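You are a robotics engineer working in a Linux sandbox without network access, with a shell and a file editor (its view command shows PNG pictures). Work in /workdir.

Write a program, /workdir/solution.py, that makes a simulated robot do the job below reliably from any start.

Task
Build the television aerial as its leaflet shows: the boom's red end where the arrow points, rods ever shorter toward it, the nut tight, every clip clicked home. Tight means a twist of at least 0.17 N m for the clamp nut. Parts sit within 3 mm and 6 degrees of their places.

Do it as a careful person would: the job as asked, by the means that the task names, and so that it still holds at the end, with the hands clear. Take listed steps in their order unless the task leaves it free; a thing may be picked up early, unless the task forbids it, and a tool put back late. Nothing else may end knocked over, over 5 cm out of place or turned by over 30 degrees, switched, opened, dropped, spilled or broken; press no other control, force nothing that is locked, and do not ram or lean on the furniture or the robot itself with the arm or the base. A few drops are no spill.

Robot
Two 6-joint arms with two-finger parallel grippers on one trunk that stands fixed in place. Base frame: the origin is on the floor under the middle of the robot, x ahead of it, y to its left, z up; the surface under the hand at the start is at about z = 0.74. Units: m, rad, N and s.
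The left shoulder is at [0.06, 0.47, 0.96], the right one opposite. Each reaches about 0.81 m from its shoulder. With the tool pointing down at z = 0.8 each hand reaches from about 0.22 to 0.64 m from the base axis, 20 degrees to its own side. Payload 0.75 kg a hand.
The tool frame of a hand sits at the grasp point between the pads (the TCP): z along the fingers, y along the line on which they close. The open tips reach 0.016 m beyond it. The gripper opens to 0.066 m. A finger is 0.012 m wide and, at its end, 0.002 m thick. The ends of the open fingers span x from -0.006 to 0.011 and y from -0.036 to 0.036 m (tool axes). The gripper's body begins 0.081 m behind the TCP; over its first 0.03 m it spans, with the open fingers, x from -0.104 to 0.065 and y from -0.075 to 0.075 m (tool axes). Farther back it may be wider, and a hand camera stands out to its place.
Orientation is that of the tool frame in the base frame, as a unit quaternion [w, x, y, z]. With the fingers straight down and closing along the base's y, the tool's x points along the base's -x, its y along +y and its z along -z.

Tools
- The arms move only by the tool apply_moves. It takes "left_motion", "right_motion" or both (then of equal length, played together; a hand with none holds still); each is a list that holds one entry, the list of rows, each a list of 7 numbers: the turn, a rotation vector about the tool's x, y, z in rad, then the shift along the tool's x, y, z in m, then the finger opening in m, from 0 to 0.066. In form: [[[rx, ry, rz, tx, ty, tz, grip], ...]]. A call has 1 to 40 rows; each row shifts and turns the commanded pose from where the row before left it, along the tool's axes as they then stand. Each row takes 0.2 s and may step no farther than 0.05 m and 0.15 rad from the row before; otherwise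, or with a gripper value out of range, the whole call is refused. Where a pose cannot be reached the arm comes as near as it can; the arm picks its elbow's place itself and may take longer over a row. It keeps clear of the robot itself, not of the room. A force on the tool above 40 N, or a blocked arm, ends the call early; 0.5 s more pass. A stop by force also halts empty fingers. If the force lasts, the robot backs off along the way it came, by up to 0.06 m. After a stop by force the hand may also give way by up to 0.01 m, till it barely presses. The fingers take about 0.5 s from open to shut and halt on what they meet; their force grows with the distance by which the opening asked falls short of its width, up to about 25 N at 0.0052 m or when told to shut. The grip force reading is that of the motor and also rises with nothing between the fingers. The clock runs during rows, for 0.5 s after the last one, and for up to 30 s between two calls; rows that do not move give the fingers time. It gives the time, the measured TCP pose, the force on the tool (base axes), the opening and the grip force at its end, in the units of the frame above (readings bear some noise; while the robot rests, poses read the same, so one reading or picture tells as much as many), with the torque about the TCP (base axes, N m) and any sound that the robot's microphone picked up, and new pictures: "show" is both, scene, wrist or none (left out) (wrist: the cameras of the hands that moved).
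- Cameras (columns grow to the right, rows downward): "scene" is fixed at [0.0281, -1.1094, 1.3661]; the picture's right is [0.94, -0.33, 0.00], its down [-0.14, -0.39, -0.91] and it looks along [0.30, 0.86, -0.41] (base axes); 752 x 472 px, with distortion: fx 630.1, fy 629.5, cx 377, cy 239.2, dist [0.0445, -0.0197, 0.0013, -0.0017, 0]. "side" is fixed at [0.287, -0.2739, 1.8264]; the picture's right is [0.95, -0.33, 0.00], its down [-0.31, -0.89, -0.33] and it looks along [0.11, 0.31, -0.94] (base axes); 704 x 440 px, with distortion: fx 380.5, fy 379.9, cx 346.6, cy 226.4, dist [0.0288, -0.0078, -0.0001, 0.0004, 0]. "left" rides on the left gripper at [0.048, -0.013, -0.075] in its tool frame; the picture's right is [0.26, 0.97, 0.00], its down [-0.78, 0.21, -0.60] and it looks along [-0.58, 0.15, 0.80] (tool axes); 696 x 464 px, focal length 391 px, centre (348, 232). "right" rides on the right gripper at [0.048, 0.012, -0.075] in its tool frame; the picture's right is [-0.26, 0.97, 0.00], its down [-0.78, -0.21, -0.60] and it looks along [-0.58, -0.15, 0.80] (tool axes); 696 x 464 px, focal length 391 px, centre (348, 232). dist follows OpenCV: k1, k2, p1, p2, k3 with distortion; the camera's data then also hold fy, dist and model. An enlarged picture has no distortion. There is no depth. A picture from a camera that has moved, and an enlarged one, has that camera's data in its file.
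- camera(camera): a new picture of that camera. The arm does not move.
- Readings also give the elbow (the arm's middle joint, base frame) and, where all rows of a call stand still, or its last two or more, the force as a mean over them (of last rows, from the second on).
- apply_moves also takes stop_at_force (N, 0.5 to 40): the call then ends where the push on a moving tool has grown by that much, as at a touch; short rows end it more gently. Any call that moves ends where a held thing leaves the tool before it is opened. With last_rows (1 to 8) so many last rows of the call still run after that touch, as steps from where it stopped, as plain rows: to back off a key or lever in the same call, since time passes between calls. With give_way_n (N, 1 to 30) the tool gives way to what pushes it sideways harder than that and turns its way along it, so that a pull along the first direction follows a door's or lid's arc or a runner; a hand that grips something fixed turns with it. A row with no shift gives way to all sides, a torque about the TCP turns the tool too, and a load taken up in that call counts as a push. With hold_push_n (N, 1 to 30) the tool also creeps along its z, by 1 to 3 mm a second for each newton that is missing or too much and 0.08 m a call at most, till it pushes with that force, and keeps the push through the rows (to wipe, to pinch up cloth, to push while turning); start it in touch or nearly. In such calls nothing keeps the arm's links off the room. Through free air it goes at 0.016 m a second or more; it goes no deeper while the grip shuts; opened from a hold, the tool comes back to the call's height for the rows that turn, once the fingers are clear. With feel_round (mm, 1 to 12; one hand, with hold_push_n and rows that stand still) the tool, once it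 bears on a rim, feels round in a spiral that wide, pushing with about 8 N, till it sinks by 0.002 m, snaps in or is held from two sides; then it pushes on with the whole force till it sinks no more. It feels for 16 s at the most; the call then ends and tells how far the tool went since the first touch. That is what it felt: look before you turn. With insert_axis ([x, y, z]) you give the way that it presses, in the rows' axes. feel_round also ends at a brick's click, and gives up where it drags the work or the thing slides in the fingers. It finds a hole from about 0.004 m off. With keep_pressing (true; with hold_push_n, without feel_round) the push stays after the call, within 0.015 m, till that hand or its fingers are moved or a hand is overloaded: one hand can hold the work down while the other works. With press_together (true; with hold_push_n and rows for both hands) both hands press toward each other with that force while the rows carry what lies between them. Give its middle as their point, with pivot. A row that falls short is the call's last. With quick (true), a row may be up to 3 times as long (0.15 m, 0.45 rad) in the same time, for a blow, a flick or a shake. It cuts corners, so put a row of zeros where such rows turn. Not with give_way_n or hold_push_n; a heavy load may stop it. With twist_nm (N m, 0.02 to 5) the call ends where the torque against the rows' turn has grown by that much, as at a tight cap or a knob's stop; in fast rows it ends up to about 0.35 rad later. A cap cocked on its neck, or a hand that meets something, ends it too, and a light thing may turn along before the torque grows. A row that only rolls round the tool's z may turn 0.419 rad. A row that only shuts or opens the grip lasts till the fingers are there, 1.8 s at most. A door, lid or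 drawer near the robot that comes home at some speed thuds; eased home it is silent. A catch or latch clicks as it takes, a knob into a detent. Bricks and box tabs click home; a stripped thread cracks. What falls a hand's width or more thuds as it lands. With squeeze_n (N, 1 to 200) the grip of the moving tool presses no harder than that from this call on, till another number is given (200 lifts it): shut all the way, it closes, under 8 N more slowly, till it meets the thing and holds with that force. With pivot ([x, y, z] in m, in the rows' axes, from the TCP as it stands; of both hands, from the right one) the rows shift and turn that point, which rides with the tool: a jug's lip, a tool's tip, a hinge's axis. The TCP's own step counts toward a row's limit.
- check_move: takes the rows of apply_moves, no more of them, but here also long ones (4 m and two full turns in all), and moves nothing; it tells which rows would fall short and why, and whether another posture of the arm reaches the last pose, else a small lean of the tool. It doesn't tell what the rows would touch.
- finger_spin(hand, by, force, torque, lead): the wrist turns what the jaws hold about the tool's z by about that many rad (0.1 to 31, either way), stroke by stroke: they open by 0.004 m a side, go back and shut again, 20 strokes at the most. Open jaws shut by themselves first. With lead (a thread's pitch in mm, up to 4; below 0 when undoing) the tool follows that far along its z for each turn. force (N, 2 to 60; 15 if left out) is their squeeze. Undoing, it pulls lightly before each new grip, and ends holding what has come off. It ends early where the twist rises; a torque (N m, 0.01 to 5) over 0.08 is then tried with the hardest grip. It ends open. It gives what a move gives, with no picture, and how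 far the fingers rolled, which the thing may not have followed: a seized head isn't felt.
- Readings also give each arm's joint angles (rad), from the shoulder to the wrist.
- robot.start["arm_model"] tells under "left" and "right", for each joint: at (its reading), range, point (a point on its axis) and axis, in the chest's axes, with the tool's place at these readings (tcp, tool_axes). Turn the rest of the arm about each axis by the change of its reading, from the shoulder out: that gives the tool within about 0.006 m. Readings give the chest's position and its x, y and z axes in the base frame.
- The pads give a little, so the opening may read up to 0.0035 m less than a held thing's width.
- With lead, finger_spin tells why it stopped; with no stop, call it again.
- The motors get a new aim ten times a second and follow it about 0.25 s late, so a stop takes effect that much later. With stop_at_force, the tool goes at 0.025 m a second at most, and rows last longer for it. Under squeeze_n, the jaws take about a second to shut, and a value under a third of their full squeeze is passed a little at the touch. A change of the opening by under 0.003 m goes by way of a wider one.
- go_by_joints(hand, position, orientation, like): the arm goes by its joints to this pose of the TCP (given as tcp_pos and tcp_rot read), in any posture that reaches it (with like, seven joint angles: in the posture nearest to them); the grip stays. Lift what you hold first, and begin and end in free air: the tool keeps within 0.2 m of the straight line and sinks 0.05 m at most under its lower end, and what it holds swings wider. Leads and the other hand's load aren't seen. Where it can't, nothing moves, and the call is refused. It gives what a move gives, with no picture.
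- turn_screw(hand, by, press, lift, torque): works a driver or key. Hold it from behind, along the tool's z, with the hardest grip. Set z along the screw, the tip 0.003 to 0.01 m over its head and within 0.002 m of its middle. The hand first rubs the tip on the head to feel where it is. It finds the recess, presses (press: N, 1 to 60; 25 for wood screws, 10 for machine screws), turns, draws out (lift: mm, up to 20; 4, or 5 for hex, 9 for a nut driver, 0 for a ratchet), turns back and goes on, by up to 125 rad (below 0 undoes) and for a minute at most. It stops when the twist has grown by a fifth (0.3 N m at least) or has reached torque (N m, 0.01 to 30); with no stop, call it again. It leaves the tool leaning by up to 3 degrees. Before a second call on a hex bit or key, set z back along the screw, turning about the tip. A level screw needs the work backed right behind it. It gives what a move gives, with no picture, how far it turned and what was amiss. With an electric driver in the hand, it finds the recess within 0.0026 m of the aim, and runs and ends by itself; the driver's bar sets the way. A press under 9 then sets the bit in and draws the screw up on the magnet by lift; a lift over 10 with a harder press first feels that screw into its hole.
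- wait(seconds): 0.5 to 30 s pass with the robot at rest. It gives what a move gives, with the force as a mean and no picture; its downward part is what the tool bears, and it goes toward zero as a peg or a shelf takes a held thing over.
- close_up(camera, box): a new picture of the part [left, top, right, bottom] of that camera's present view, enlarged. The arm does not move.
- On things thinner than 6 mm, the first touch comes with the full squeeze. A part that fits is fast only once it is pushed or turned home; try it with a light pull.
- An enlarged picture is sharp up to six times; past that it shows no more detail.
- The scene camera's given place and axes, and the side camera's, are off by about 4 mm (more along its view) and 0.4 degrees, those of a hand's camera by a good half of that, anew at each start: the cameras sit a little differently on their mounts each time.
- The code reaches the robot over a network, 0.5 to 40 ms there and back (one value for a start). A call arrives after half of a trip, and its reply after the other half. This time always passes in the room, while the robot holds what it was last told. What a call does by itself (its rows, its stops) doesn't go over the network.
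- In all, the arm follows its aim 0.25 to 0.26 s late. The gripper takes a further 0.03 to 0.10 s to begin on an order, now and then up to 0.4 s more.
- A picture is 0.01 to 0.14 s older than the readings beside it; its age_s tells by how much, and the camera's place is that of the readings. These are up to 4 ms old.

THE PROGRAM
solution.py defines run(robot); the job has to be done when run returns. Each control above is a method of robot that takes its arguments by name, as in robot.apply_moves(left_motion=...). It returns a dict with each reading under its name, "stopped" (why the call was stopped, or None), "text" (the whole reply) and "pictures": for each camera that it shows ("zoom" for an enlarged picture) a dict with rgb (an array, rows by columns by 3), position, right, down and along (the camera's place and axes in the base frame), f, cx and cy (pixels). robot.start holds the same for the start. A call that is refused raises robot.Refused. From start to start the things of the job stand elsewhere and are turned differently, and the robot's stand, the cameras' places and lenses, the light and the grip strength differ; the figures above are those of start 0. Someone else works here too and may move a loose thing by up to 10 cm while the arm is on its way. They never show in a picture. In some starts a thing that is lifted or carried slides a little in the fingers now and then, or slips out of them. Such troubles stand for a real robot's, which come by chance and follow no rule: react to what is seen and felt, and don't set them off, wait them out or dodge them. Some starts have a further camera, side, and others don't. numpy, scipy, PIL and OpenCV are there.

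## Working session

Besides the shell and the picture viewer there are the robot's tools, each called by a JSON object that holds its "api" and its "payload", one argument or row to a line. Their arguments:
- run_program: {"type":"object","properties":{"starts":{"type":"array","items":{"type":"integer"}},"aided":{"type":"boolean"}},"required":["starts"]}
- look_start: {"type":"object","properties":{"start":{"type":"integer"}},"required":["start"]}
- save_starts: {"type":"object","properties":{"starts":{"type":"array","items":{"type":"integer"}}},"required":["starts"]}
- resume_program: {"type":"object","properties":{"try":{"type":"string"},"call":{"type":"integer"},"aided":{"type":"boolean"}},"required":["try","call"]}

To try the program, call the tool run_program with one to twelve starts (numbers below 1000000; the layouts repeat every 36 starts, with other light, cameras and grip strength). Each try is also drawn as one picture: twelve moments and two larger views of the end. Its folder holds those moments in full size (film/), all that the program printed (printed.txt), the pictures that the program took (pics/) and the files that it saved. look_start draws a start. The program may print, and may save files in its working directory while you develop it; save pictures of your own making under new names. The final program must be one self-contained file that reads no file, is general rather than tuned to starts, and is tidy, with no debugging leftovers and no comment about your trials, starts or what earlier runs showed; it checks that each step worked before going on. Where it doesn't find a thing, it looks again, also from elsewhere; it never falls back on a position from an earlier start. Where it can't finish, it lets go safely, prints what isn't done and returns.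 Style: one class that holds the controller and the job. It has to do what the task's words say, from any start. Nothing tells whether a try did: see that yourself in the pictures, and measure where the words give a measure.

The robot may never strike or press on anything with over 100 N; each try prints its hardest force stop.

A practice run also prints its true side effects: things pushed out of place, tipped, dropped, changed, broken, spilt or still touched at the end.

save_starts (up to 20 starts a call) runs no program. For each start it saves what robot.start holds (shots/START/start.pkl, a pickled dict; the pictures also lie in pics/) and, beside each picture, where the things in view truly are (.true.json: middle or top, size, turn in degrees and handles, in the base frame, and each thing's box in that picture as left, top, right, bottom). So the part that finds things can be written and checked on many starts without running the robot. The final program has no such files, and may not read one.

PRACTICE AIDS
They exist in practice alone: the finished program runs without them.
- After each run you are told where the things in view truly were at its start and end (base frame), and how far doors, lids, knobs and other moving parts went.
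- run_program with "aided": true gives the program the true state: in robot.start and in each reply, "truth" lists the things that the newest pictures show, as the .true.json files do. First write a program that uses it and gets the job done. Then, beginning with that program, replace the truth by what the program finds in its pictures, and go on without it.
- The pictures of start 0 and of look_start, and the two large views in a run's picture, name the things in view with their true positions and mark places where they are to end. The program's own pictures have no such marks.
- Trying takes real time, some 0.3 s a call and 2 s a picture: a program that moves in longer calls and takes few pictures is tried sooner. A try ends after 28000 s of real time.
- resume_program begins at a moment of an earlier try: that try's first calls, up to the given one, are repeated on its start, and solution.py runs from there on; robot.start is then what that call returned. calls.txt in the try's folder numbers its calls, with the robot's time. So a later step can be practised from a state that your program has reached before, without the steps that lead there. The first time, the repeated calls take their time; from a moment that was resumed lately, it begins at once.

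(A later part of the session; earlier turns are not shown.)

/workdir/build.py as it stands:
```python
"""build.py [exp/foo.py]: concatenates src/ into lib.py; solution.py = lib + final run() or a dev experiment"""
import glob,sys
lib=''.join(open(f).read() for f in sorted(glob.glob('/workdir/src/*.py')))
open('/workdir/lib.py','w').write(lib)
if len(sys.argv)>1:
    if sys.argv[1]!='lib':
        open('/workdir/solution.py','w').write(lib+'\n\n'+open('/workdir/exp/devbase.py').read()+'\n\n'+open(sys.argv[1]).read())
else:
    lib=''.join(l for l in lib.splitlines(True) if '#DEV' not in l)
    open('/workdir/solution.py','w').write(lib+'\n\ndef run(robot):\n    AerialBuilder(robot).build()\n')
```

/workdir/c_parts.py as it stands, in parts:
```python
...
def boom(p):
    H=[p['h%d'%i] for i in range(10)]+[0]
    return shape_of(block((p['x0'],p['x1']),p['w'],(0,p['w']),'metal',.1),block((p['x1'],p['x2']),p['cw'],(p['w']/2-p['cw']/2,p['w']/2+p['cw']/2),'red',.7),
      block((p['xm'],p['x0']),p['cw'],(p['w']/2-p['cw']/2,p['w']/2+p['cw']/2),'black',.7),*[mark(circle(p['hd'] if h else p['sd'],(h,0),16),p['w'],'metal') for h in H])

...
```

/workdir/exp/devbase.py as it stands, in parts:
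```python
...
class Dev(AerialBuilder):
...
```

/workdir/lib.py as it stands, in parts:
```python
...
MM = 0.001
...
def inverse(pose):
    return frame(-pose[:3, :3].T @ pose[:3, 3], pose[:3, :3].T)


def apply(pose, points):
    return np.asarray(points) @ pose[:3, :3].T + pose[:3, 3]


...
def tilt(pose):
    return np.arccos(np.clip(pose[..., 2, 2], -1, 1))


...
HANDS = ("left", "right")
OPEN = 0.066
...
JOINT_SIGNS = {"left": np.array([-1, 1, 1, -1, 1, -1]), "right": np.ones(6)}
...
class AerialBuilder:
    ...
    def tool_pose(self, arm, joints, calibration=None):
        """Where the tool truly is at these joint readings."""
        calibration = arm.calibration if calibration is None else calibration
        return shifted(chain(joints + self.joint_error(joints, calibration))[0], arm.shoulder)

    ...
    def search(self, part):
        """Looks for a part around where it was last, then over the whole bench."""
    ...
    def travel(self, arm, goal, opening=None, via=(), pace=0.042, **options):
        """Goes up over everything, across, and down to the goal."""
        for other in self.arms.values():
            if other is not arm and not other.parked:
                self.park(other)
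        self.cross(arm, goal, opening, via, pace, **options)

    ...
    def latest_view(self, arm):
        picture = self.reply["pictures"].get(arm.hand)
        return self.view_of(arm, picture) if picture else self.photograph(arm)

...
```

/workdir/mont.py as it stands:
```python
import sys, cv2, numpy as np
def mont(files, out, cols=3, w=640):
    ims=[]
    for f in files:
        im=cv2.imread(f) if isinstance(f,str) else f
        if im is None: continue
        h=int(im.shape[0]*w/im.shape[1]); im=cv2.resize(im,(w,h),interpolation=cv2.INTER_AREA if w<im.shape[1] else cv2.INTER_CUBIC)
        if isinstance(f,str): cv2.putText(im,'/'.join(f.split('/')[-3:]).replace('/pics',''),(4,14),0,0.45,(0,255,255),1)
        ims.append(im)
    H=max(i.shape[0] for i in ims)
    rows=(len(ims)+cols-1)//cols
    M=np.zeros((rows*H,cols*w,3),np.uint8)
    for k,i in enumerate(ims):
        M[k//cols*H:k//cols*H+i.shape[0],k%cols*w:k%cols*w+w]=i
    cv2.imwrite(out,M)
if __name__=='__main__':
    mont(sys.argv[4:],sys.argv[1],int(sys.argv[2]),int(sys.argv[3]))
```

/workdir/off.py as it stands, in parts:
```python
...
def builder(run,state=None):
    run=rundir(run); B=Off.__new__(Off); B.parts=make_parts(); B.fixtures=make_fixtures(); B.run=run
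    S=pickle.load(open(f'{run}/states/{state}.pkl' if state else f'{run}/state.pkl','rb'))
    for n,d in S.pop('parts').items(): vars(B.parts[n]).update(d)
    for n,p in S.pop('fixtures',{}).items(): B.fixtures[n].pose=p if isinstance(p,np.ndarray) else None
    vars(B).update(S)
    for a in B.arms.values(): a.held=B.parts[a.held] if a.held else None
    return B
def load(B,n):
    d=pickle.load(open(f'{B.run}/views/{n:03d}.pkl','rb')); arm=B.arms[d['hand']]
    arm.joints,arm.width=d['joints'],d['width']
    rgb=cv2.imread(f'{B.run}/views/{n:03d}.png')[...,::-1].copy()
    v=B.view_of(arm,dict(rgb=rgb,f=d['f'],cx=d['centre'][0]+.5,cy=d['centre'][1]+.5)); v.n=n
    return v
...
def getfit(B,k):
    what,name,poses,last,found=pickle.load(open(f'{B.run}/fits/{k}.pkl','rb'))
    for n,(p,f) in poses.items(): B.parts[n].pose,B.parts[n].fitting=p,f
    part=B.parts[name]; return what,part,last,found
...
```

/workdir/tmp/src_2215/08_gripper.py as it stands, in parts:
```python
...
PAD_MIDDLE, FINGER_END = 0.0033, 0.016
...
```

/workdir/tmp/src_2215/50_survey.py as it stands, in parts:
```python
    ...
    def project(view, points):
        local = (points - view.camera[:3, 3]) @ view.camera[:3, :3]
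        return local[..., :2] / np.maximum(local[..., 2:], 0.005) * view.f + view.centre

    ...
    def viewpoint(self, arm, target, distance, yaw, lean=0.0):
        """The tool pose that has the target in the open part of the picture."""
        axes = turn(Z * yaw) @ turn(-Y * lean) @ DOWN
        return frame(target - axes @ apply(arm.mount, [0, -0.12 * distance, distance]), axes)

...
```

```bash
cd /workdir; cat > seq.py <<'E'
import sys,re
run,a,b=sys.argv[1],int(sys.argv[2]),int(sys.argv[3])
R={}
for l in open(f'runs/{run}/readings.txt'):
    c=int(l.split()[0][1:]); R[c]=l
for l in open(f'runs/{run}/log.txt'):
    m=re.match(r'\[\S+ c(\d+)\] (.*)',l)
    if m and a<=int(m[1])<=b and (len(sys.argv)>4 or not re.search(r' f\d+ |SAVED|settle',l)):
        t=m[2][:110]
        if 'sight' in t:
            r=R[int(m[1])] if int(m[1]) in R else R[int(m[1])-1]; g=re.findall(r'\[[^\]]*\]',r); t='S '+t[t.index('['):]+' tcp'+g[0]+' F'+g[1]+' '+r.split(' w ')[1].strip()
        print(m[1],re.sub(' +',' ',t))
E
grep -n "seat yellow\|DONE yellow" runs/038_start17/log.txt; python3 seq.py 038_start17 312 375; grep "seat red\|DONE red" runs/038_start5/log.txt;  python3 seq.py 038_start5 288 346
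```

```text
311:[672.7 c319] seat yellow director left 4.62 [ 26.1  -0.6 -96.5]
377:[728.7 c368] DONE yellow director
314 gripped orange director 10.9 12 26.9
314  off [-0. 0.3 0.8 -4. -0. 1.8]
315  ROBOT ['heard: snap']
319 seat yellow director left 4.62 [ 26.1 -0.6 -96.5]
326 gripped yellow director 10.9 12 27.2
326  off [ 0.3 -0. -1. 1.9 -2.3 -0.7]
329 S [ 0.9 -0.1 31.8 4.3 -12.6 4.3] tcp[426. -19.4 862.1] F[ 3.7 -5.2 4.5] 10.9 26
331 S [-0.5 -1.6 15.3 -7.2 3.2 0.4] tcp[424.4 -18.8 845.5] F[0. 1.2 3.2] 10.9 27
333 S [ 0.1 -1.2 12.8 -4.9 -0.2 1.4] tcp[424.9 -19.3 842.7] F[ 3. -3.8 4.9] 10.9 27
335 S [ 0.2 -0.2 0.7 0.8 -0.3 2.9] tcp[425.7 -19.3 830.4] F[ 1. -2.2 4.7] 10.9 27
337 S [ 0.2 -0.2 0.1 4.8 8.6 0.8] tcp[425.9 -19.2 829.4] F[ 8.6 -12. 10.7] 10.9 27
339 S [ 0.2 -0.2 -0. 4.8 11.4 0.9] tcp[425.9 -19.1 829.2] F[-5. 8.6 7.7] 10.9 27
341 S [ 0.1 -0.3 0. 1.1 13.8 1.1] tcp[425.7 -19. 829.3] F[-9.2 15.7 7.1] 10.9 27
343 S [ 0. -0.3 -0.3 3.9 12.8 0.2] tcp[425.7 -18.7 828.9] F[-7.2 13.9 10.7] 10.9 28
345 S [ 0. -0.4 -0.3 1.5 13.1 0.3] tcp[425.7 -18.7 828.9] F[-6.4 13. 11.8] 10.9 27
347 S [ 0. -0.3 -0.4 3.7 15.6 0.1] tcp[425.5 -18.5 828.9] F[ 0.5 1. 14.1] 10.9 27
350 S [ -0.1 0.1 19. -3.7 -15.5 -3.8] tcp[426. -18.5 848.7] F[ 15.3 -24.3 -0.6] 10.9 27
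352 S [-0.1 -0.2 0.8 -3.6 -0.3 1.2] tcp[425.4 -19. 830.5] F[-12. 18.1 2.6] 10.9 27
354 S [ 0.3 -0.1 0.1 6.3 6.2 0.8] tcp[425.5 -19.4 829.6] F[ 5.3 -9.2 9.7] 10.9 27
356 S [ 0.3 -0.1 0.2 -1.2 2.9 2.4] tcp[425.7 -19.3 829.7] F[-12.1 20.6 4.5] 10.9 27
358 S [ 0. -0.3 -0.2 6.2 13.5 5.1] tcp[425.7 -18.5 828.8] F[ 13.5 -18.9 14.3] 10.9 27
360 S [ 0.1 -0.3 -0.5 5.9 13.8 2.5] tcp[425.8 -18.9 828.6] F[-0.2 2.5 12.5] 10.9 27
362 S [-0. -0.4 -0.2 1.1 13.3 3.1] tcp[425.5 -18.5 829.1] F[ 7.5 -10. 14.2] 10.9 27
364 S [-0. -0.4 -0.3 2. 14.5 2.3] tcp[425.5 -18.6 828.9] F[-5.9 13.4 11.6] 10.9 26
364 rests yellow director
368 DONE yellow director
368 press yellow director 4 5
375 gripped yellow director 10.9 12 27.4
375  off [-0.1 0.2 -0.5 -3.8 2.1 -1.4]
[664.0 c288] seat red director right 0.702 [   0.2    0.4 -100. ]
[727.6 c340] DONE red director
288 seat red director right 0.702 [ 0.2 0.4 -100. ]
295 gripped red director 10.9 12 32.7
295  off [ 0.1 1.9 -2.9 -2.6 1. 2.4]
298 S [-3.4 1.2 33.2 5.4 15. -3. ] tcp[ 414.3 -127.3 864.1] F[1.8 2.1 5.1] 10.9 33
300 S [ 0.6 1.1 19.2 0.6 2.5 3.8] tcp[ 414. -130.6 849.6] F[2.4 2.4 5.3] 10.9 33
302 S [ 0.5 -0.3 4.8 3.4 -2.4 3.2] tcp[ 412.6 -130.5 832.5] F[3.3 1. 5.2] 10.9 33
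304 S [ 0.8 -0.4 1.3 2.7 1.3 1.3] tcp[ 412.5 -130.5 831.7] F[-8.8 -6.9 5.1] 10.9 33
306 S [ 0.8 -0.5 1.1 0.1 0.7 -0.1] tcp[ 412.6 -130.2 831.4] F[ 1.2 0.5 10.2] 10.9 33
308 S [ 0.8 -0.5 1.1 1. 1.6 -0.9] tcp[ 412.4 -130.4 831.2] F[ 6.2 5.6 15.9] 10.9 34
310 S [ 0.8 -0.5 1. 2.3 0.4 -1.3] tcp[ 412.5 -130.5 831.2] F[ 4. 2.1 16.3] 10.9 33
312 S [ 0.8 -0.5 1. 2.9 -0.6 -0.8] tcp[ 412.5 -130.5 831.1] F[ 6.5 4.4 16.6] 10.9 33
314 S [ 0.8 -0.5 1. 1.6 -0.2 -0.8] tcp[ 412.6 -130.4 831.1] F[ 9.3 7.5 18.4] 10.9 34
317 S [-0. 0.3 19.9 -0.1 1.4 3. ] tcp[ 413. -129.7 849.3] F[2.4 2.4 4.4] 10.9 33
319 S [-2.5 0.1 6.8 3.8 3.5 7.6] tcp[ 412.9 -127.1 836.9] F[-1.6 0.1 12.3] 10.9 33
322 S [-0.7 1.1 19.1 -2.3 1. -3.5] tcp[ 413.6 -129.2 848.6] F[1.1 2.9 4.5] 10.9 33
324 S [ 0.2 -0.2 5.2 2.8 1.3 3.2] tcp[ 412.3 -129.7 835.3] F[ 0.3 0.2 10.4] 10.9 32
326 S [ 0.8 -0.3 1.2 1.9 -2.5 4.4] tcp[ 412.9 -130.5 831.6] F[-8.5 -8.4 7.6] 10.9 33
328 S [ 0.8 -0.4 1.1 2.9 -1.4 2.9] tcp[ 412.7 -130.5 831.3] F[ 1.7 1.2 13.9] 10.9 33
330 S [ 0.8 -0.4 1.1 4. 0.2 2.7] tcp[ 412.9 -130.4 831.2] F[ 5.6 5.1 16.4] 10.9 33
332 S [ 0.8 -0.4 1. 4. -1. 2.4] tcp[ 412.7 -130.7 831.1] F[ 5.7 3.7 15.6] 10.9 33
334 S [ 0.8 -0.4 1. 2.7 -2. 2.3] tcp[ 412.7 -130.8 831.5] F[ 6.6 4.5 16.6] 10.9 33
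336 S [ 0.8 -0.4 1. 3.4 -1.2 2.1] tcp[ 412.7 -130.7 831.5] F[ 3.4 1.8 16.6] 10.9 33
336 rests red director
340 DONE red director
340 press red director 1 2
345 gripped red director 10.9 12 32.8
345  off [-0.3 -0. 0.6 -1.2 -1.3 -0.1]
```

```bash
cd /workdir; export OMP_NUM_THREADS=1; cat src/08_gripper.py; grep -n "def fingers" -A14 src/5*.py | head -30; python3 build.py lib; cat > tips.py <<'E'
from off import *
import re
for d in sorted(glob.glob(f'runs/{sys.argv[1]}_*')):
    B=builder(d); last=None; lows=0; out=[]
    for l in open(d+'/log.txt'):
        if '] seat ' in l: lows=0; rest=''
        m=re.search(r' f(\d+) hold (.*) v ',l)
        if m: last=int(m[1])
        m=re.search(r'sight .* \[(.*)\]',l)
        if m and float(m[1].split()[2])<2.5: lows+=1
        if '] rests' in l: rest='RESTS'
        if 'DONE' in l and any(k in l for k in sys.argv[2:]):
            what,part,la,found=getfit(B,last); v=pickle.load(open(f'{d}/views/{la[1][-1]:03d}.pkl','rb')); arm=B.arms[v['hand']]
            tool=B.tool_pose(arm,v['joints']); rel=inverse(found.pose)@tool
            c=apply(rel,[[PAD_MIDDLE-.006,0,FINGER_END],[PAD_MIDDLE+.006,0,FINGER_END]])[:,2]*1e3
            out.append('%4.1f %4.1f lean %2.0f lows %2d %s %s %s'%(c.min(),c.max(),np.degrees(np.pi-tilt(rel)),lows,rest,d[9:],part.name))
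    print('\n'.join(out))
E
python3 tips.py 038 director refl | sort -n
```

```text
def finger_pieces(side, gap=0.0):
    """A finger's blade, base and knuckle, in the tool's axes."""
    def section(x0, x1, y0, y1, z):
        return [(x, side * (y + gap / 2), z) for x, y in ((x0, y0), (x1, y0), (x1, y1), (x0, y1))]

    waist = section(-21.3, 18.4, 5.45, 26.2, -36.6)
    return (solid(section(-1.75, 8.3, 0, 1.55, 16.05), waist, "black"),
            solid(waist, section(-25, 26, 6.5, 24, -68), "black"),
            prism(circle(19, (18.4, -50), 16), 1, (side * (5.3 + gap / 2), side * (24 + gap / 2)), "black"))


FINGERS = {side: shape_of(*finger_pieces(side)) for side in (-1, 1)}
PAD_MIDDLE, FINGER_END = 0.0033, 0.016
# The rail, the motor, the camera and the housing opposite it.
PALM = shape_of(block(50, 150, (-105, -78), "black"), block(70, 70, (-200, -105), "black"),
                block((25, 66), 56, (-100, -66), "black"), block((-106, -25), 60, (-150, -100), "black"))


def lowest_of_hand(tools, openings):
    """The heights of the lowest points of the fingers and of the palm, at each of these tool poses."""
    ups, heights = tools[..., 2, :3], tools[..., 2, 3]
    lower = np.stack([ups[..., 0], -np.abs(ups[..., 1]), ups[..., 2]], -1)
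    fingers = (lower @ np.vstack(FINGERS[1].corners[:2]).T).min(-1) + lower[..., 1] * openings / 2
    return heights + fingers, heights + (ups @ np.vstack(PALM.corners).T).min(-1)
src/55_fit.py:27:    def fingers(self, tool, width):
src/55_fit.py-28-        """The shape and pose of both fingers."""
src/55_fit.py-29-        return [(shape, tool @ frame(Y * side * width / 2)) for side, shape in FINGERS.items()]
src/55_fit.py-30-
src/55_fit.py-31-    @staticmethod
src/55_fit.py-32-    def hidden(view, points, bodies):
src/55_fit.py-33-        """Which points these shapes, at their poses, hide from the camera."""
src/55_fit.py-34-        eye, result = view.camera[:3, 3], np.zeros(len(points), bool)
src/55_fit.py-35-        rays = unit(points - eye)
src/55_fit.py-36-        for shape, pose in bodies:
src/55_fit.py-37-            close = ~result & (np.linalg.norm(np.cross(rays, apply(pose, shape.centre) - eye), axis=1) < shape.radius)
src/55_fit.py-38-            if close.any():
src/55_fit.py-39-                back = inverse(pose)
src/55_fit.py-40-                result[close] = hides(shape, apply(back, points[close]), apply(back, eye))
src/55_fit.py-41-        return result

 7.2  8.9 lean  8 lows  5 RESTS start5 blue director
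 7.5 13.6 lean 30 lows 13 RESTS start3 orange director
 8.0 11.4 lean 17 lows 12 RESTS start5 yellow director
 8.5 15.9 lean 38 lows  6 RESTS start17 orange director
 8.8 14.7 lean 30 lows  6 RESTS start6 green director
 8.9 15.0 lean 31 lows 13 RESTS start6 orange director
 9.0  9.0 lean  1 lows 12 RESTS start5 red director
 9.2 16.3 lean 36 lows 12 RESTS start14 red director
 9.4 11.1 lean  8 lows 14 RESTS start17 green director
 9.5 12.6 lean 15 lows 14 RESTS start17 yellow director
10.0 11.1 lean  5 lows  4  start2 purple director
10.1 13.4 lean 16 lows  2  start3 yellow director
10.4 12.2 lean  8 lows  2  start5 green director
10.5 16.7 lean 31 lows 10 RESTS start17 blue director
10.6 10.6 lean  0 lows  3  start1 brown director
10.7 11.0 lean  1 lows  9  start1 red director
10.7 12.3 lean  8 lows  2  start1 yellow director
10.9 11.0 lean  1 lows  8  start1 low reflector
11.0 11.0 lean  0 lows  2  start6 red director
11.1 11.3 lean  1 lows  2  start2 red director
11.1 12.7 lean  8 lows  2  start3 green director
11.1 12.8 lean  8 lows  1  start5 orange director
11.1 14.2 lean 15 lows  3  start6 yellow director
11.1 15.6 lean 22 lows  1  start2 orange director
11.2 11.3 lean  1 lows  1  start3 low reflector
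11.3 17.0 lean 28 lows  7 RESTS start2 green director
11.4 11.4 lean  0 lows  2  start2 low reflector
11.4 11.6 lean  1 lows  9  start5 purple director
11.4 13.0 lean  8 lows  2  start6 blue director
11.4 13.1 lean  8 lows  3  start1 high reflector
11.4 14.4 lean 15 lows  1  start2 yellow director
11.5 13.1 lean  8 lows  2  start1 orange director
11.8 11.8 lean  0 lows  2  start3 grey director
11.8 12.0 lean  1 lows  3  start3 high reflector
11.9 11.9 lean  0 lows  2  start6 grey director
11.9 12.0 lean  0 lows  2  start2 high reflector
12.0 12.1 lean  1 lows  1  start1 grey director
12.0 12.1 lean  1 lows  1  start3 purple director
12.0 12.1 lean  1 lows  1  start6 purple director
12.1 12.1 lean  0 lows  2  start17 brown director
12.1 12.2 lean  1 lows  2  start3 brown director
12.1 12.3 lean  1 lows 12 RESTS start14 red director
12.2 12.3 lean  0 lows  2  start17 high reflector
12.3 12.4 lean  0 lows  2  start1 green director
12.3 12.6 lean  1 lows  2  start3 red director
12.4 12.4 lean  0 lows  1  start17 grey director
12.4 12.4 lean  1 lows  2  start17 red director
12.5 12.5 lean  0 lows  2  start2 grey director
12.6 12.6 lean  0 lows  1  start2 blue director
12.7 12.9 lean  1 lows  2  start5 grey director
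12.8 12.9 lean  1 lows  2  start1 purple director
12.8 13.0 lean  1 lows  2  start17 purple director
12.8 13.0 lean  1 lows  2  start3 blue director
12.9 13.0 lean  0 lows  2  start17 low reflector
13.0 13.1 lean  1 lows  5  start2 brown director
13.1 13.1 lean  0 lows  2  start1 blue director
13.3 13.4 lean  0 lows  5  start5 brown director
13.7 13.9 lean  1 lows  3  start6 brown director
```

```bash
cd /workdir; export OMP_NUM_THREADS=1; python3 - <<'E'
import json,glob
for s in range(20):
    fs=glob.glob(f'shots/{s}/pics/*.true.json'); seen={}
    for f in fs:
        for t in json.load(open(f))['things']: seen[t['name']]=t
    print(s,[(n,{k:v for k,v in t.items() if k in('tilt','yaw','up','roll')}) for n,t in seen.items() if t.get('tilt',0)>12])
E
python3 seq.py 038_start14 15 60 | head -40; grep "seat boom" -A12 runs/038_start14/log.txt | cut -c1-110;
```

```text
0 []
1 [('balun board', {'yaw': -161.0, 'tilt': 20}), ('gain knob', {'yaw': -166.0, 'tilt': 28}), ('blue director', {'yaw': 100.0, 'tilt': 90})]
2 []
3 []
4 [('dipole cover', {'yaw': -71.0, 'tilt': 14})]
5 [('clamp nut', {'yaw': -3.0, 'tilt': 90})]
6 [('balun board', {'yaw': -22.0, 'tilt': 17}), ('brown director', {'yaw': 8.0, 'tilt': 13}), ('red director', {'yaw': -81.0, 'tilt': 90}), ('purple director', {'yaw': 171.0, 'tilt': 90})]
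7 [('yellow director', {'yaw': -167.0, 'tilt': 15}), ('grey director', {'yaw': 117.0, 'tilt': 115})]
8 [('clamp nut', {'yaw': -3.0, 'tilt': 28}), ('gain knob', {'yaw': -12.0, 'tilt': 33}), ('yellow director', {'yaw': -166.0, 'tilt': 20})]
9 [('dipole cover', {'yaw': 34.0, 'tilt': 13})]
10 [('blue director', {'yaw': -86.0, 'tilt': 90})]
11 [('aerial boom', {'yaw': 92.0, 'tilt': 90}), ('green director', {'yaw': -19.0, 'tilt': 15})]
12 [('clamp nut', {'yaw': -177.0, 'tilt': 90})]
13 [('balun board', {'yaw': 178.0, 'tilt': 32})]
14 [('aerial boom', {'yaw': -99.0, 'tilt': 90})]
15 []
16 [('green director', {'yaw': -14.0, 'tilt': 15}), ('purple director', {'yaw': -178.0, 'tilt': 17})]
17 []
18 [('balun board', {'yaw': 34.0, 'tilt': 26})]
19 [('red director', {'yaw': 13.0, 'tilt': 14})]
15 hand left [100.5 102.9 96.5] [-0.9 2.2 -2.6 -2.2 -3.3 0.1] 0.623
15 hand right [ 99.4 102. 98.6] [ 1.2 -1.3 -0.3 3.7 1.4 -2.4] 0.609
15 calibrated 1263 0.376
15 MISSING []
15 shift boom left 29.1 [329.5 33.7 760.2] 90.2
20 gripped boom 14.6 15 28.8
20  off [ 0.2 -0.3 0.1 -1.9 0.9 2.3]
21 TROUBLE the boom has slipped out of the fingers
22  ROBOT ['stopped in row 3 (left hand): the held thing left the tool; the commanded pose is now the measured 
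22 TROUBLE the arm was stopped: stopped in row 3 (left hand): the held thing left the tool; the commanded pose is
31 shift boom left 3.04 [327.9 33.7 755.6] 90.2
38 gripped boom 14.8 15 28.5
38  off [-0.2 -1.6 -1.8 5.1 2.8 -3.2]
46 shift low reflector right 4.09 [ 278.5 -116.5 739.6] 0.223
53 gripped low reflector 11 12 28.9
53  off [ 1.2 -2.4 -1.3 3.2 3.3 9.4]
[317.9 c132] seat boom right 1.82 [  0.4  13.  -99.2]
[321.7 c133]  f68 track boom v [72] 0.87 of 399 [ 0.1  0.2  0.3  2.4 10.7 -2.8]
[323.1 c134]  f69 track boom v [72, 73] 0.88 of 402 [ 0.4 -0.   0.  -0.3  8.3 -1. ]
[325.1 c135]    settle [-0.6 -1.6 -2.2 -4.6  2.9 -1.1]
[326.6 c136]    settle [-0.4 -0.2 -1.7  1.7  0.8  1.9]
[328.1 c137]    settle [-0.4  0.8  0.7  5.5  1.4 -2.5]
[329.3 c138] gripped boom 14.8 15 29.2
[329.3 c138]    off [ 0.1 -0.2  0.7 -1.   5.   2.2]
[330.8 c139]  f70 hold boom v [74] 0.74 of 382 [ 0.4  0.1 -0.9 -1.9 -2.8  2.5]
[333.0 c141]  f71 hold boom v [75] 0.87 of 388 [-0.2 -0.7  0.3 42.2 -3.7  3.9]
[333.0 c141]  f72 track foot v [75] 0.65 of 273 [ 0.1 -0.  -1.5  1.8 -8.2 -0.6]
[333.0 c141] sight boom [ 1.3  0.2 58.1 47.6  4.4  7.8]
[334.4 c143]    slid boom 0.79 0.885
```

View /workdir/tmp/ll.png

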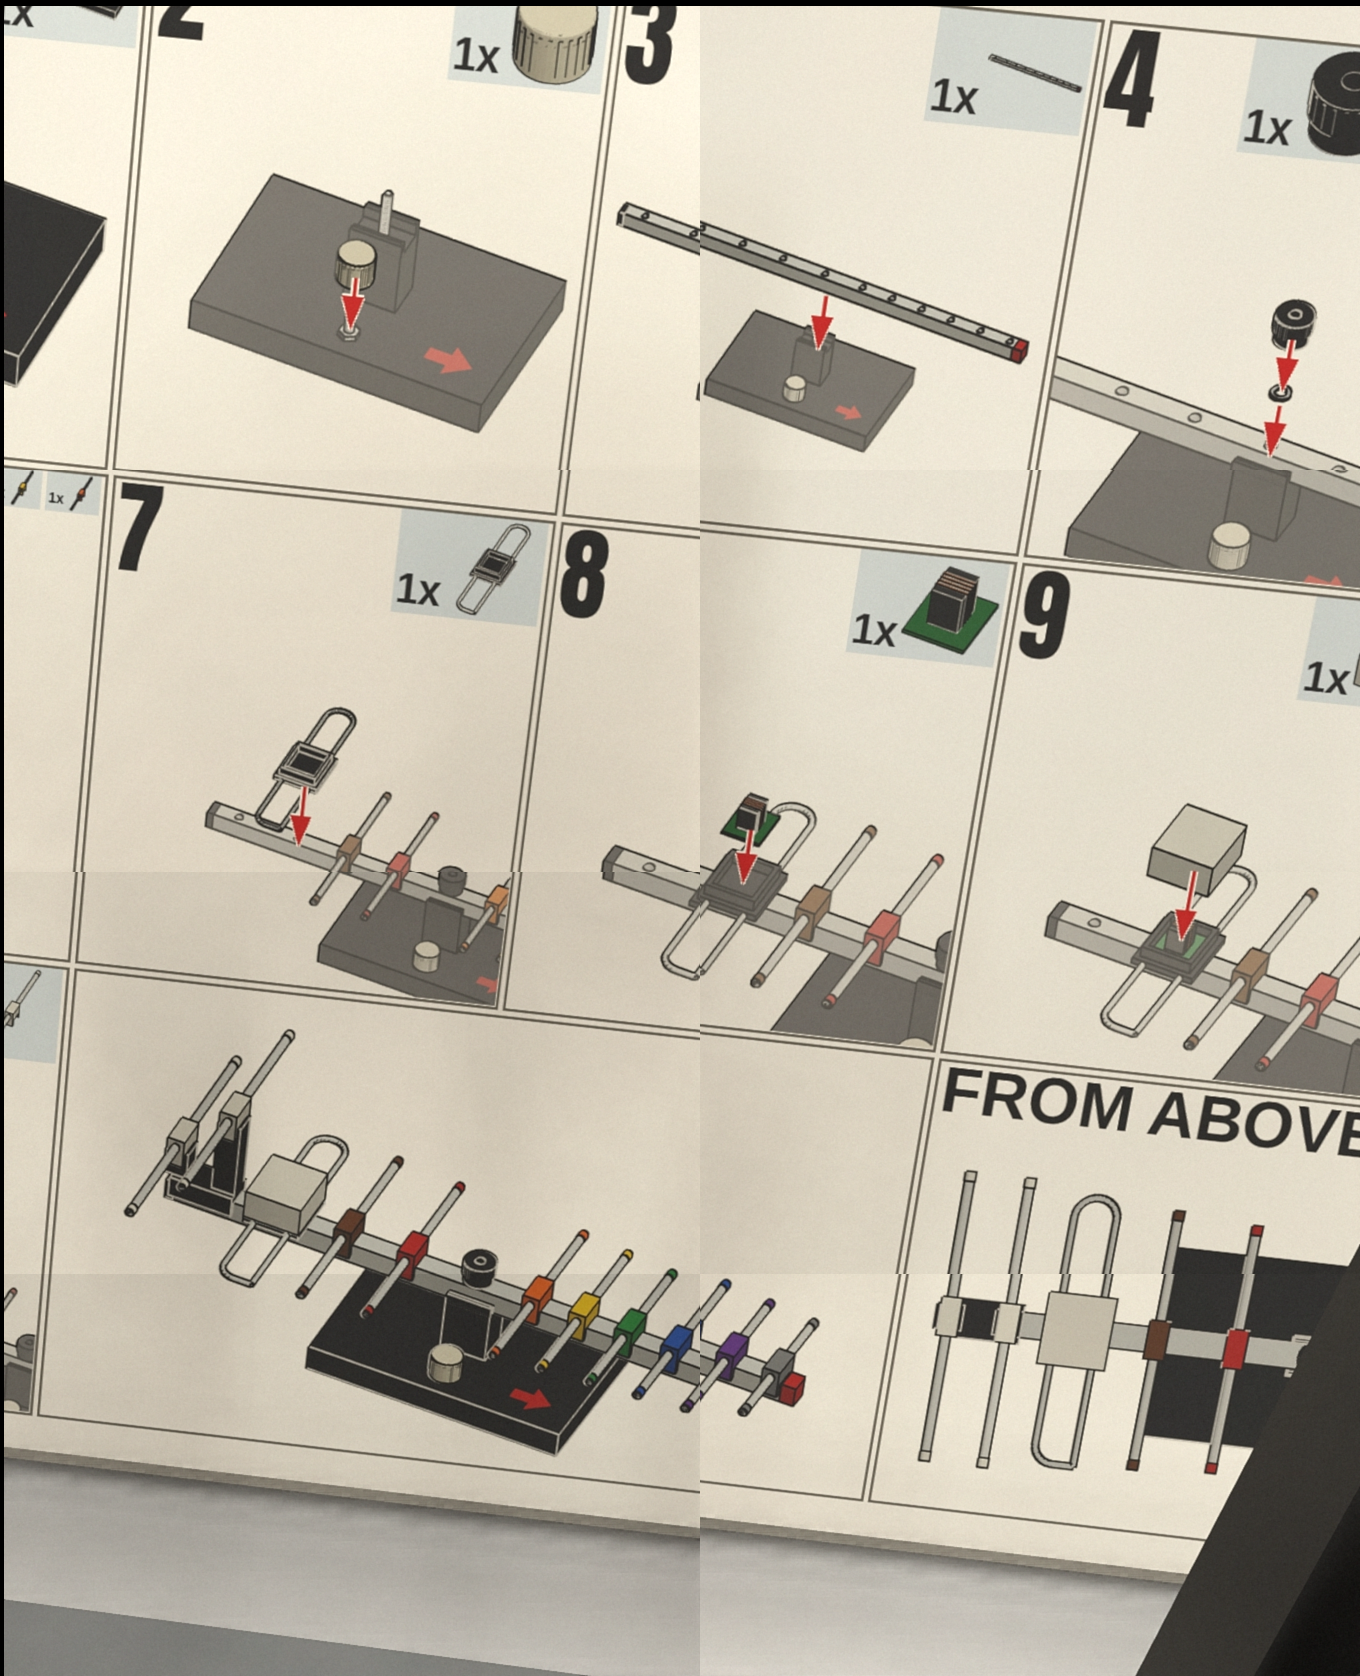

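```bash
cd /workdir; export OMP_NUM_THREADS=1; grep -n "seat red\|shift red" -A14 runs/038_start14/log.txt | grep "track foot\|seat" | cut -c1-90; grep "seat red" -A14 runs/038_start17/log.txt | grep "track foot" | cut -c1-90; grep "seat boom" -A3 runs/038_start17/log.txt | cut -c1-80; sed -n 27,40p runs/038_start14/log.txt | cut -c1-130
```

```text
250:[600.2 c272] seat red director left 11 [ 60.6  -5.1 -79.4]
259-[623.2 c281]  f126 track foot v [110] 0.64 of 813 [-1.3 -1.7  0.6 -1.4  8.4  4.5]
262-[624.3 c283]  f128 track foot v [110, 111] 0.61 of 782 [-0.1  0.1  0.3  0.1  0.8  1.2]
343:[730.1 c367] seat red director right 2.96 [  -1.1   -0.7 -100. ]
352-[745.4 c375]  f178 track foot v [142] 0.57 of 859 [ 0.4 -0.7 -2.4  5.2 -6.9 -1.1]
355-[746.6 c377]  f180 track foot v [142, 143] 0.54 of 853 [ 0.2  0.5 -0.1  1.3  0.3 -0.3]
433:[845.1 c459] seat red director right 2.93 [  -1.    -0.4 -100. ]
[530.6 c229]  f101 track foot v [85] 0.63 of 893 [ 0.3  0.1  0.4  1.5  1.6 -1.3]
[531.7 c231]  f103 track foot v [85, 86] 0.62 of 899 [-0.3  0.1 -0.4  0.6  0.8  1.9]
[160.1 c61] seat boom right 0.981 [  -0.5   -0.  -100. ]
[164.1 c62]  f43 track boom v [44] 0.85 of 370 [ 0.1  0.4  0.7  2.7  4.8 -1.1]
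[165.5 c63]  f44 track boom v [44, 45] 0.85 of 421 [ 0.2  0.  -0.  -0.1  7.2 -0.
[167.5 c64]    settle [ 0.9  0.8  1.1  3.3 -3.5 -1. ]
[40.6 c15] SAVED  real 85 cpu 36 MB 517
[40.6 c15] shift boom left 29.1 [329.5  33.7 760.2] 90.2
[75.9 c17]  f22 track boom v [28] 0.85 of 389 [ 0.1 -2.1  1.5  1.1 14.2  1.9]
[77.3 c18]  f23 track boom v [28, 29] 0.88 of 382 [ 0.  -0.9 -0.1  3.8  8.3 -1.3]
[79.3 c19]    settle [ 0.5 -0.1 -0.1  0.3  0.5 -3.8]
[80.4 c20] gripped boom 14.6 15 28.8
[80.4 c20]    off [ 0.2 -0.3  0.1 -1.9  0.9  2.3]
[81.9 c21] TROUBLE the boom has slipped out of the fingers
[81.9 c21] SAVED  real 113 cpu 37 MB 517
[83.0 c22]    ROBOT ['stopped in row 3 (left hand): the held thing left the tool; the commanded pose is now the measured one']
[83.0 c22] TROUBLE the arm was stopped: stopped in row 3 (left hand): the held thing left the tool; the commanded pose is now the 
[83.0 c22] SAVED  real 114 cpu 37 MB 517
[102.8 c31]  f24 find boom v [34, 35] 0.73 of 214 [0.]
[102.8 c31] shift boom left 3.04 [327.9  33.7 755.6] 90.2
```

```bash
cd /workdir; python3 - <<'E'
from mont import mont
mont(['runs/038_start14/views/142.png','runs/038_start17/views/085.png','runs/038_start14/views/029.png','runs/038_start14/views/073.png','runs/038_start17/views/045.png','runs/038_start14/views/036.png'],'tmp/m.png',2,696)
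E
```

```text
(no output)
```

View /workdir/tmp/m.png

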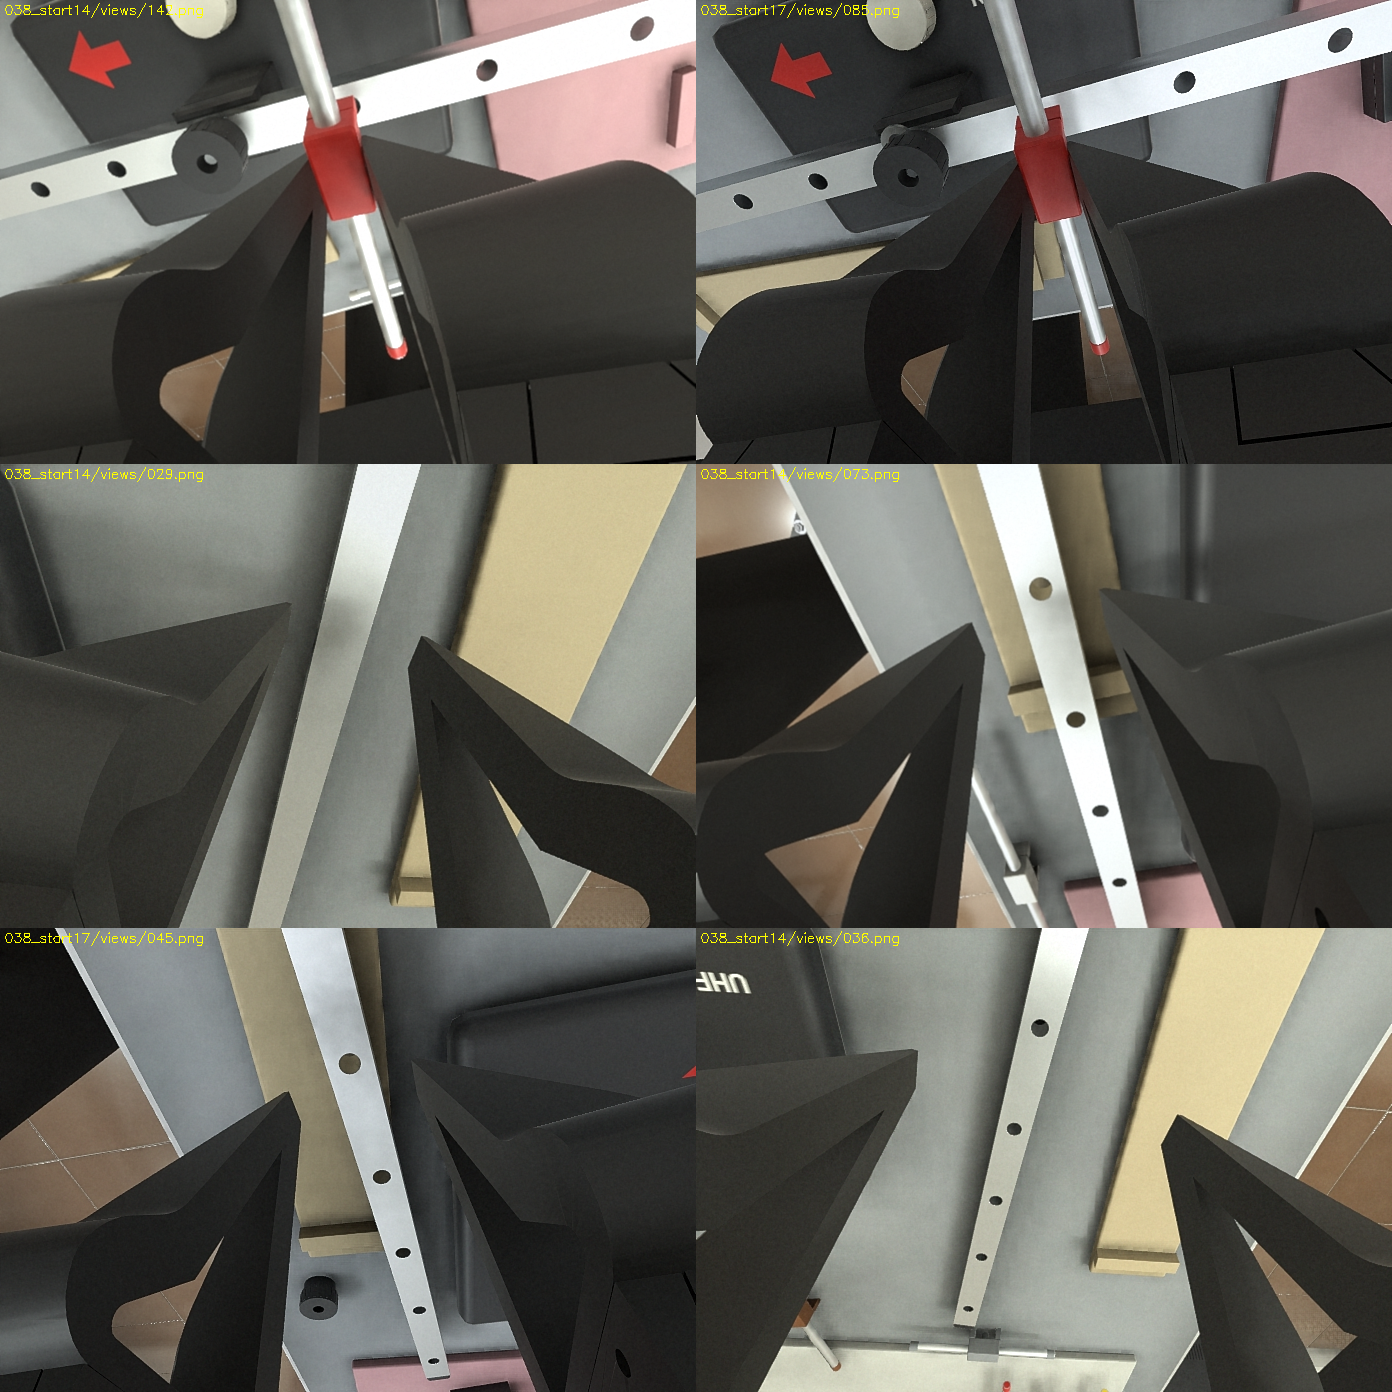

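```bash
cd /workdir; cat > solution.py <<'E'
def run(robot):
    for r in (robot.start, robot.camera(camera="scene")):
        for t in r.get("truth", []):
            if "boom" in t["name"]: print(t)
E
```

```text
(no output)
```

{"api": "resume_program", "payload": {
  "try": "038_start14",
  "call": 46,
  "aided": true
}}

```text
start 14: the program ran to its end; ended at 149 s after 1 calls; force stops 0; side effects: none; picture: runs/039_start14/film.png
truly, at the start (base frame, m): aerial foot middle [0.57, 0.129, 0.784], turned 3.0 degrees; aerial boom middle [0.392, 0.093, 0.747], turned -99.0 degrees; washer middle [0.335, -0.228, 0.757], turned -90.0 degrees; balun board middle [0.424, -0.279, 0.756], turned 142.0 degrees; clamp nut middle [0.452, -0.106, 0.748], turned -29.0 degrees; gain knob middle [0.452, -0.048, 0.748], turned 163.0 degrees; brown director middle [0.545, 0.297, 0.75], turned -171.0 degrees; red director middle [0.4, 0.448, 0.758], turned 0.0 degrees; orange director middle [0.703, 0.445, 0.75], turned -115.0 degrees; yellow director middle [0.32, 0.448, 0.758], turned 0.0 degrees; green director middle [0.526, 0.526, 0.758], turned -79.0 degrees; blue director middle [0.636, 0.263, 0.75], turned 41.0 degrees; purple director middle [0.36, 0.448, 0.758], turned 0.0 degrees; grey director middle [0.42, 0.338, 0.75], turned -92.0 degrees; folded dipole middle [0.522, -0.259, 0.758], turned -154.0 degrees; dipole cover middle [0.53, -0.008, 0.75], turned 170.0 degrees
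truly, at the end (base frame, m): aerial foot middle [0.57, 0.129, 0.784], turned 3.0 degrees; aerial boom middle [0.33, 0.037, 0.763], turned 90.0 degrees; washer middle [0.335, -0.228, 0.757], turned -90.0 degrees; balun board middle [0.424, -0.279, 0.756], turned 142.0 degrees; clamp nut middle [0.452, -0.106, 0.748], turned -29.0 degrees; gain knob middle [0.452, -0.048, 0.748], turned 163.0 degrees; brown director middle [0.545, 0.297, 0.75], turned -171.0 degrees; red director middle [0.4, 0.448, 0.758], turned 0.0 degrees; orange director middle [0.703, 0.445, 0.75], turned -115.0 degrees; yellow director middle [0.32, 0.448, 0.758], turned 0.0 degrees; green director middle [0.526, 0.526, 0.758], turned -79.0 degrees; blue director middle [0.636, 0.263, 0.75], turned 41.0 degrees; purple director middle [0.36, 0.448, 0.758], turned 0.0 degrees; grey director middle [0.42, 0.338, 0.75], turned -92.0 degrees; folded dipole middle [0.522, -0.259, 0.758], turned -154.0 degrees; dipole cover middle [0.53, -0.008, 0.75], turned 170.0 degrees
{'name': 'aerial boom', 'centre': [0.33, 0.037, 0.763], 'size': [0.442, 0.015, 0.015], 'yaw': 90.0, 'tilt': 180, 'foot_top_z': [0.756, 0.771]}
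{'name': 'aerial boom', 'centre': [0.33, 0.037, 0.763], 'size': [0.442, 0.015, 0.015], 'yaw': 90.0, 'tilt': 180, 'foot_top_z': [0.756, 0.771]}
```

{"api": "resume_program", "payload": {
  "try": "036_start14",
  "call": 29,
  "aided": true
}}

```text
start 14: the program ran to its end; ended at 117 s after 1 calls; force stops 0; side effects: none; picture: runs/040_start14/film.png
truly, at the start (base frame, m): aerial foot middle [0.57, 0.129, 0.784], turned 3.0 degrees; aerial boom middle [0.392, 0.093, 0.747], turned -99.0 degrees; washer middle [0.335, -0.228, 0.757], turned -90.0 degrees; balun board middle [0.424, -0.279, 0.756], turned 142.0 degrees; clamp nut middle [0.452, -0.106, 0.748], turned -29.0 degrees; gain knob middle [0.452, -0.048, 0.748], turned 163.0 degrees; brown director middle [0.545, 0.297, 0.75], turned -171.0 degrees; red director middle [0.4, 0.448, 0.758], turned 0.0 degrees; orange director middle [0.703, 0.445, 0.75], turned -115.0 degrees; yellow director middle [0.32, 0.448, 0.758], turned 0.0 degrees; green director middle [0.526, 0.526, 0.758], turned -79.0 degrees; blue director middle [0.636, 0.263, 0.75], turned 41.0 degrees; purple director middle [0.36, 0.448, 0.758], turned 0.0 degrees; grey director middle [0.42, 0.338, 0.75], turned -92.0 degrees; folded dipole middle [0.522, -0.259, 0.758], turned -154.0 degrees; dipole cover middle [0.53, -0.008, 0.75], turned 170.0 degrees
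truly, at the end (base frame, m): aerial foot middle [0.57, 0.129, 0.784], turned 3.0 degrees; aerial boom middle [0.332, 0.034, 0.763], turned 90.0 degrees; washer middle [0.335, -0.228, 0.757], turned -90.0 degrees; balun board middle [0.424, -0.279, 0.756], turned 142.0 degrees; clamp nut middle [0.452, -0.106, 0.748], turned -29.0 degrees; gain knob middle [0.452, -0.048, 0.748], turned 163.0 degrees; brown director middle [0.545, 0.297, 0.75], turned -171.0 degrees; red director middle [0.4, 0.448, 0.758], turned 0.0 degrees; orange director middle [0.703, 0.445, 0.75], turned -115.0 degrees; yellow director middle [0.32, 0.448, 0.758], turned 0.0 degrees; green director middle [0.526, 0.526, 0.758], turned -79.0 degrees; blue director middle [0.636, 0.263, 0.75], turned 41.0 degrees; purple director middle [0.36, 0.448, 0.758], turned 0.0 degrees; grey director middle [0.42, 0.338, 0.75], turned -92.0 degrees; folded dipole middle [0.522, -0.259, 0.758], turned -154.0 degrees; dipole cover middle [0.53, -0.008, 0.75], turned 170.0 degrees
{'name': 'aerial boom', 'centre': [0.332, 0.034, 0.763], 'size': [0.442, 0.015, 0.015], 'yaw': 90.0, 'tilt': 180, 'foot_top_z': [0.756, 0.771]}
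{'name': 'aerial boom', 'centre': [0.332, 0.034, 0.763], 'size': [0.442, 0.015, 0.015], 'yaw': 90.0, 'tilt': 180, 'foot_top_z': [0.756, 0.771]}
```

```bash
cd /workdir; ls runs/038_start14/states runs/038_start17/states runs/038_start11/states | tr '\n' ' '; grep -n "def viewpoint" -A12 src/50_survey.py; cat > exp/e11.py <<'E'
def run(robot):
    def miss(f):
        S = pickle.load(open(f, 'rb'))
        return sum(np.abs(np.delete(robot.start[h + '_joint angles'], 2) * JOINT_SIGNS[h] - S['arms'][h].joints).sum() for h in HANDS)
    B=Dev(robot,min(['/workdir/runs/038_start14/states/46.pkl','/workdir/runs/038_start17/states/15.pkl'],key=miss)); boom=B.parts['boom']; n=0
    for x,yaw,lean in ((215,0,-.3),(150,0,-.55),(0,0,-.55),(0,0,0.1),(-205,0,-.3),(-120,0,-.55)):
        p=apply(boom.pose,[x*MM,0,.015]); arm=B.arms['left' if p[1]>0 else 'right']
        facing=np.arctan2(*(p-arm.shoulder)[1::-1])
        B.travel(arm,B.viewpoint(arm,p,0.16,facing+yaw,lean),OPEN,show='wrist'); v=B.latest_view(arm)
        c=B.project(v,p[None])[0]
        z=robot.close_up(camera=arm.hand,box=[int(c[0]-90),int(c[1]-60),int(c[0]+90),int(c[1]+60)])['pictures']['zoom']['rgb']
        cv2.imwrite('z%d.png'%n,z[...,::-1]); n+=1
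E
python3 build.py exp/e11.py
```

```text
runs/038_start11/states: 116.pkl 136.pkl 148.pkl 15.pkl 188.pkl 240.pkl 277.pkl 30.pkl 315.pkl 353.pkl 43.pkl 57.pkl 69.pkl 83.pkl 97.pkl  runs/038_start14/states: 113.pkl 132.pkl 15.pkl 158.pkl 173.pkl 192.pkl 21.pkl 22.pkl 272.pkl 322.pkl 367.pkl 412.pkl 459.pkl 46.pkl 461.pkl 498.pkl 536.pkl 574.pkl 61.pkl 74.pkl 87.pkl 99.pkl  runs/038_start17/states: 112.pkl 15.pkl 204.pkl 219.pkl 239.pkl 255.pkl 275.pkl 29.pkl 308.pkl 319.pkl 368.pkl 380.pkl 42.pkl 434.pkl 444.pkl 485.pkl 495.pkl 514.pkl 532.pkl 550.pkl 569.pkl 588.pkl 605.pkl 61.pkl 622.pkl 640.pkl 642.pkl 79.pkl 94.pkl 33:    def viewpoint(self, arm, target, distance, yaw, lean=0.0):
34-        """The tool pose that has the target in the open part of the picture."""
35-        axes = turn(Z * yaw) @ turn(-Y * lean) @ DOWN
36-        return frame(target - axes @ apply(arm.mount, [0, -0.12 * distance, distance]), axes)
37-
38-    def survey(self, farther=0.0, turned=0.0):
39-        """Looks over the bench with both hands, from varied postures."""
40-        views = []
41-        for index in range(len(SURVEY)):
42-            paths = {}
43-            stations = SURVEY[index], SURVEY[index - len(SURVEY) // 2]
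44-            for arm, (x, y, distance, yaw, lean) in zip(self.arms.values(), stations):
45-                target = np.array([x, arm.side * y, TABLE])
```

{"api": "resume_program", "payload": {
  "try": "038_start14",
  "call": 45
}}

```text
start 14: the program ran to its end; ended at 162 s after 13 calls; force stops 0; side effects: none; picture: runs/041_start14/film.png
truly, at the start (base frame, m): aerial foot middle [0.57, 0.129, 0.784], turned 3.0 degrees; aerial boom middle [0.392, 0.093, 0.747], turned -99.0 degrees; washer middle [0.335, -0.228, 0.757], turned -90.0 degrees; balun board middle [0.424, -0.279, 0.756], turned 142.0 degrees; clamp nut middle [0.452, -0.106, 0.748], turned -29.0 degrees; gain knob middle [0.452, -0.048, 0.748], turned 163.0 degrees; brown director middle [0.545, 0.297, 0.75], turned -171.0 degrees; red director middle [0.4, 0.448, 0.758], turned 0.0 degrees; orange director middle [0.703, 0.445, 0.75], turned -115.0 degrees; yellow director middle [0.32, 0.448, 0.758], turned 0.0 degrees; green director middle [0.526, 0.526, 0.758], turned -79.0 degrees; blue director middle [0.636, 0.263, 0.75], turned 41.0 degrees; purple director middle [0.36, 0.448, 0.758], turned 0.0 degrees; grey director middle [0.42, 0.338, 0.75], turned -92.0 degrees; folded dipole middle [0.522, -0.259, 0.758], turned -154.0 degrees; dipole cover middle [0.53, -0.008, 0.75], turned 170.0 degrees
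truly, at the end (base frame, m): aerial foot middle [0.57, 0.129, 0.784], turned 3.0 degrees; aerial boom middle [0.33, 0.037, 0.763], turned 90.0 degrees; washer middle [0.335, -0.228, 0.757], turned -90.0 degrees; balun board middle [0.424, -0.279, 0.756], turned 142.0 degrees; clamp nut middle [0.452, -0.106, 0.748], turned -29.0 degrees; gain knob middle [0.452, -0.048, 0.748], turned 163.0 degrees; brown director middle [0.545, 0.297, 0.75], turned -171.0 degrees; red director middle [0.4, 0.448, 0.758], turned 0.0 degrees; orange director middle [0.703, 0.445, 0.75], turned -115.0 degrees; yellow director middle [0.32, 0.448, 0.758], turned 0.0 degrees; green director middle [0.526, 0.526, 0.758], turned -79.0 degrees; blue director middle [0.636, 0.263, 0.75], turned 41.0 degrees; purple director middle [0.36, 0.448, 0.758], turned 0.0 degrees; grey director middle [0.42, 0.338, 0.75], turned -92.0 degrees; folded dipole middle [0.522, -0.259, 0.758], turned -154.0 degrees; dipole cover middle [0.53, -0.008, 0.75], turned 170.0 degrees
```

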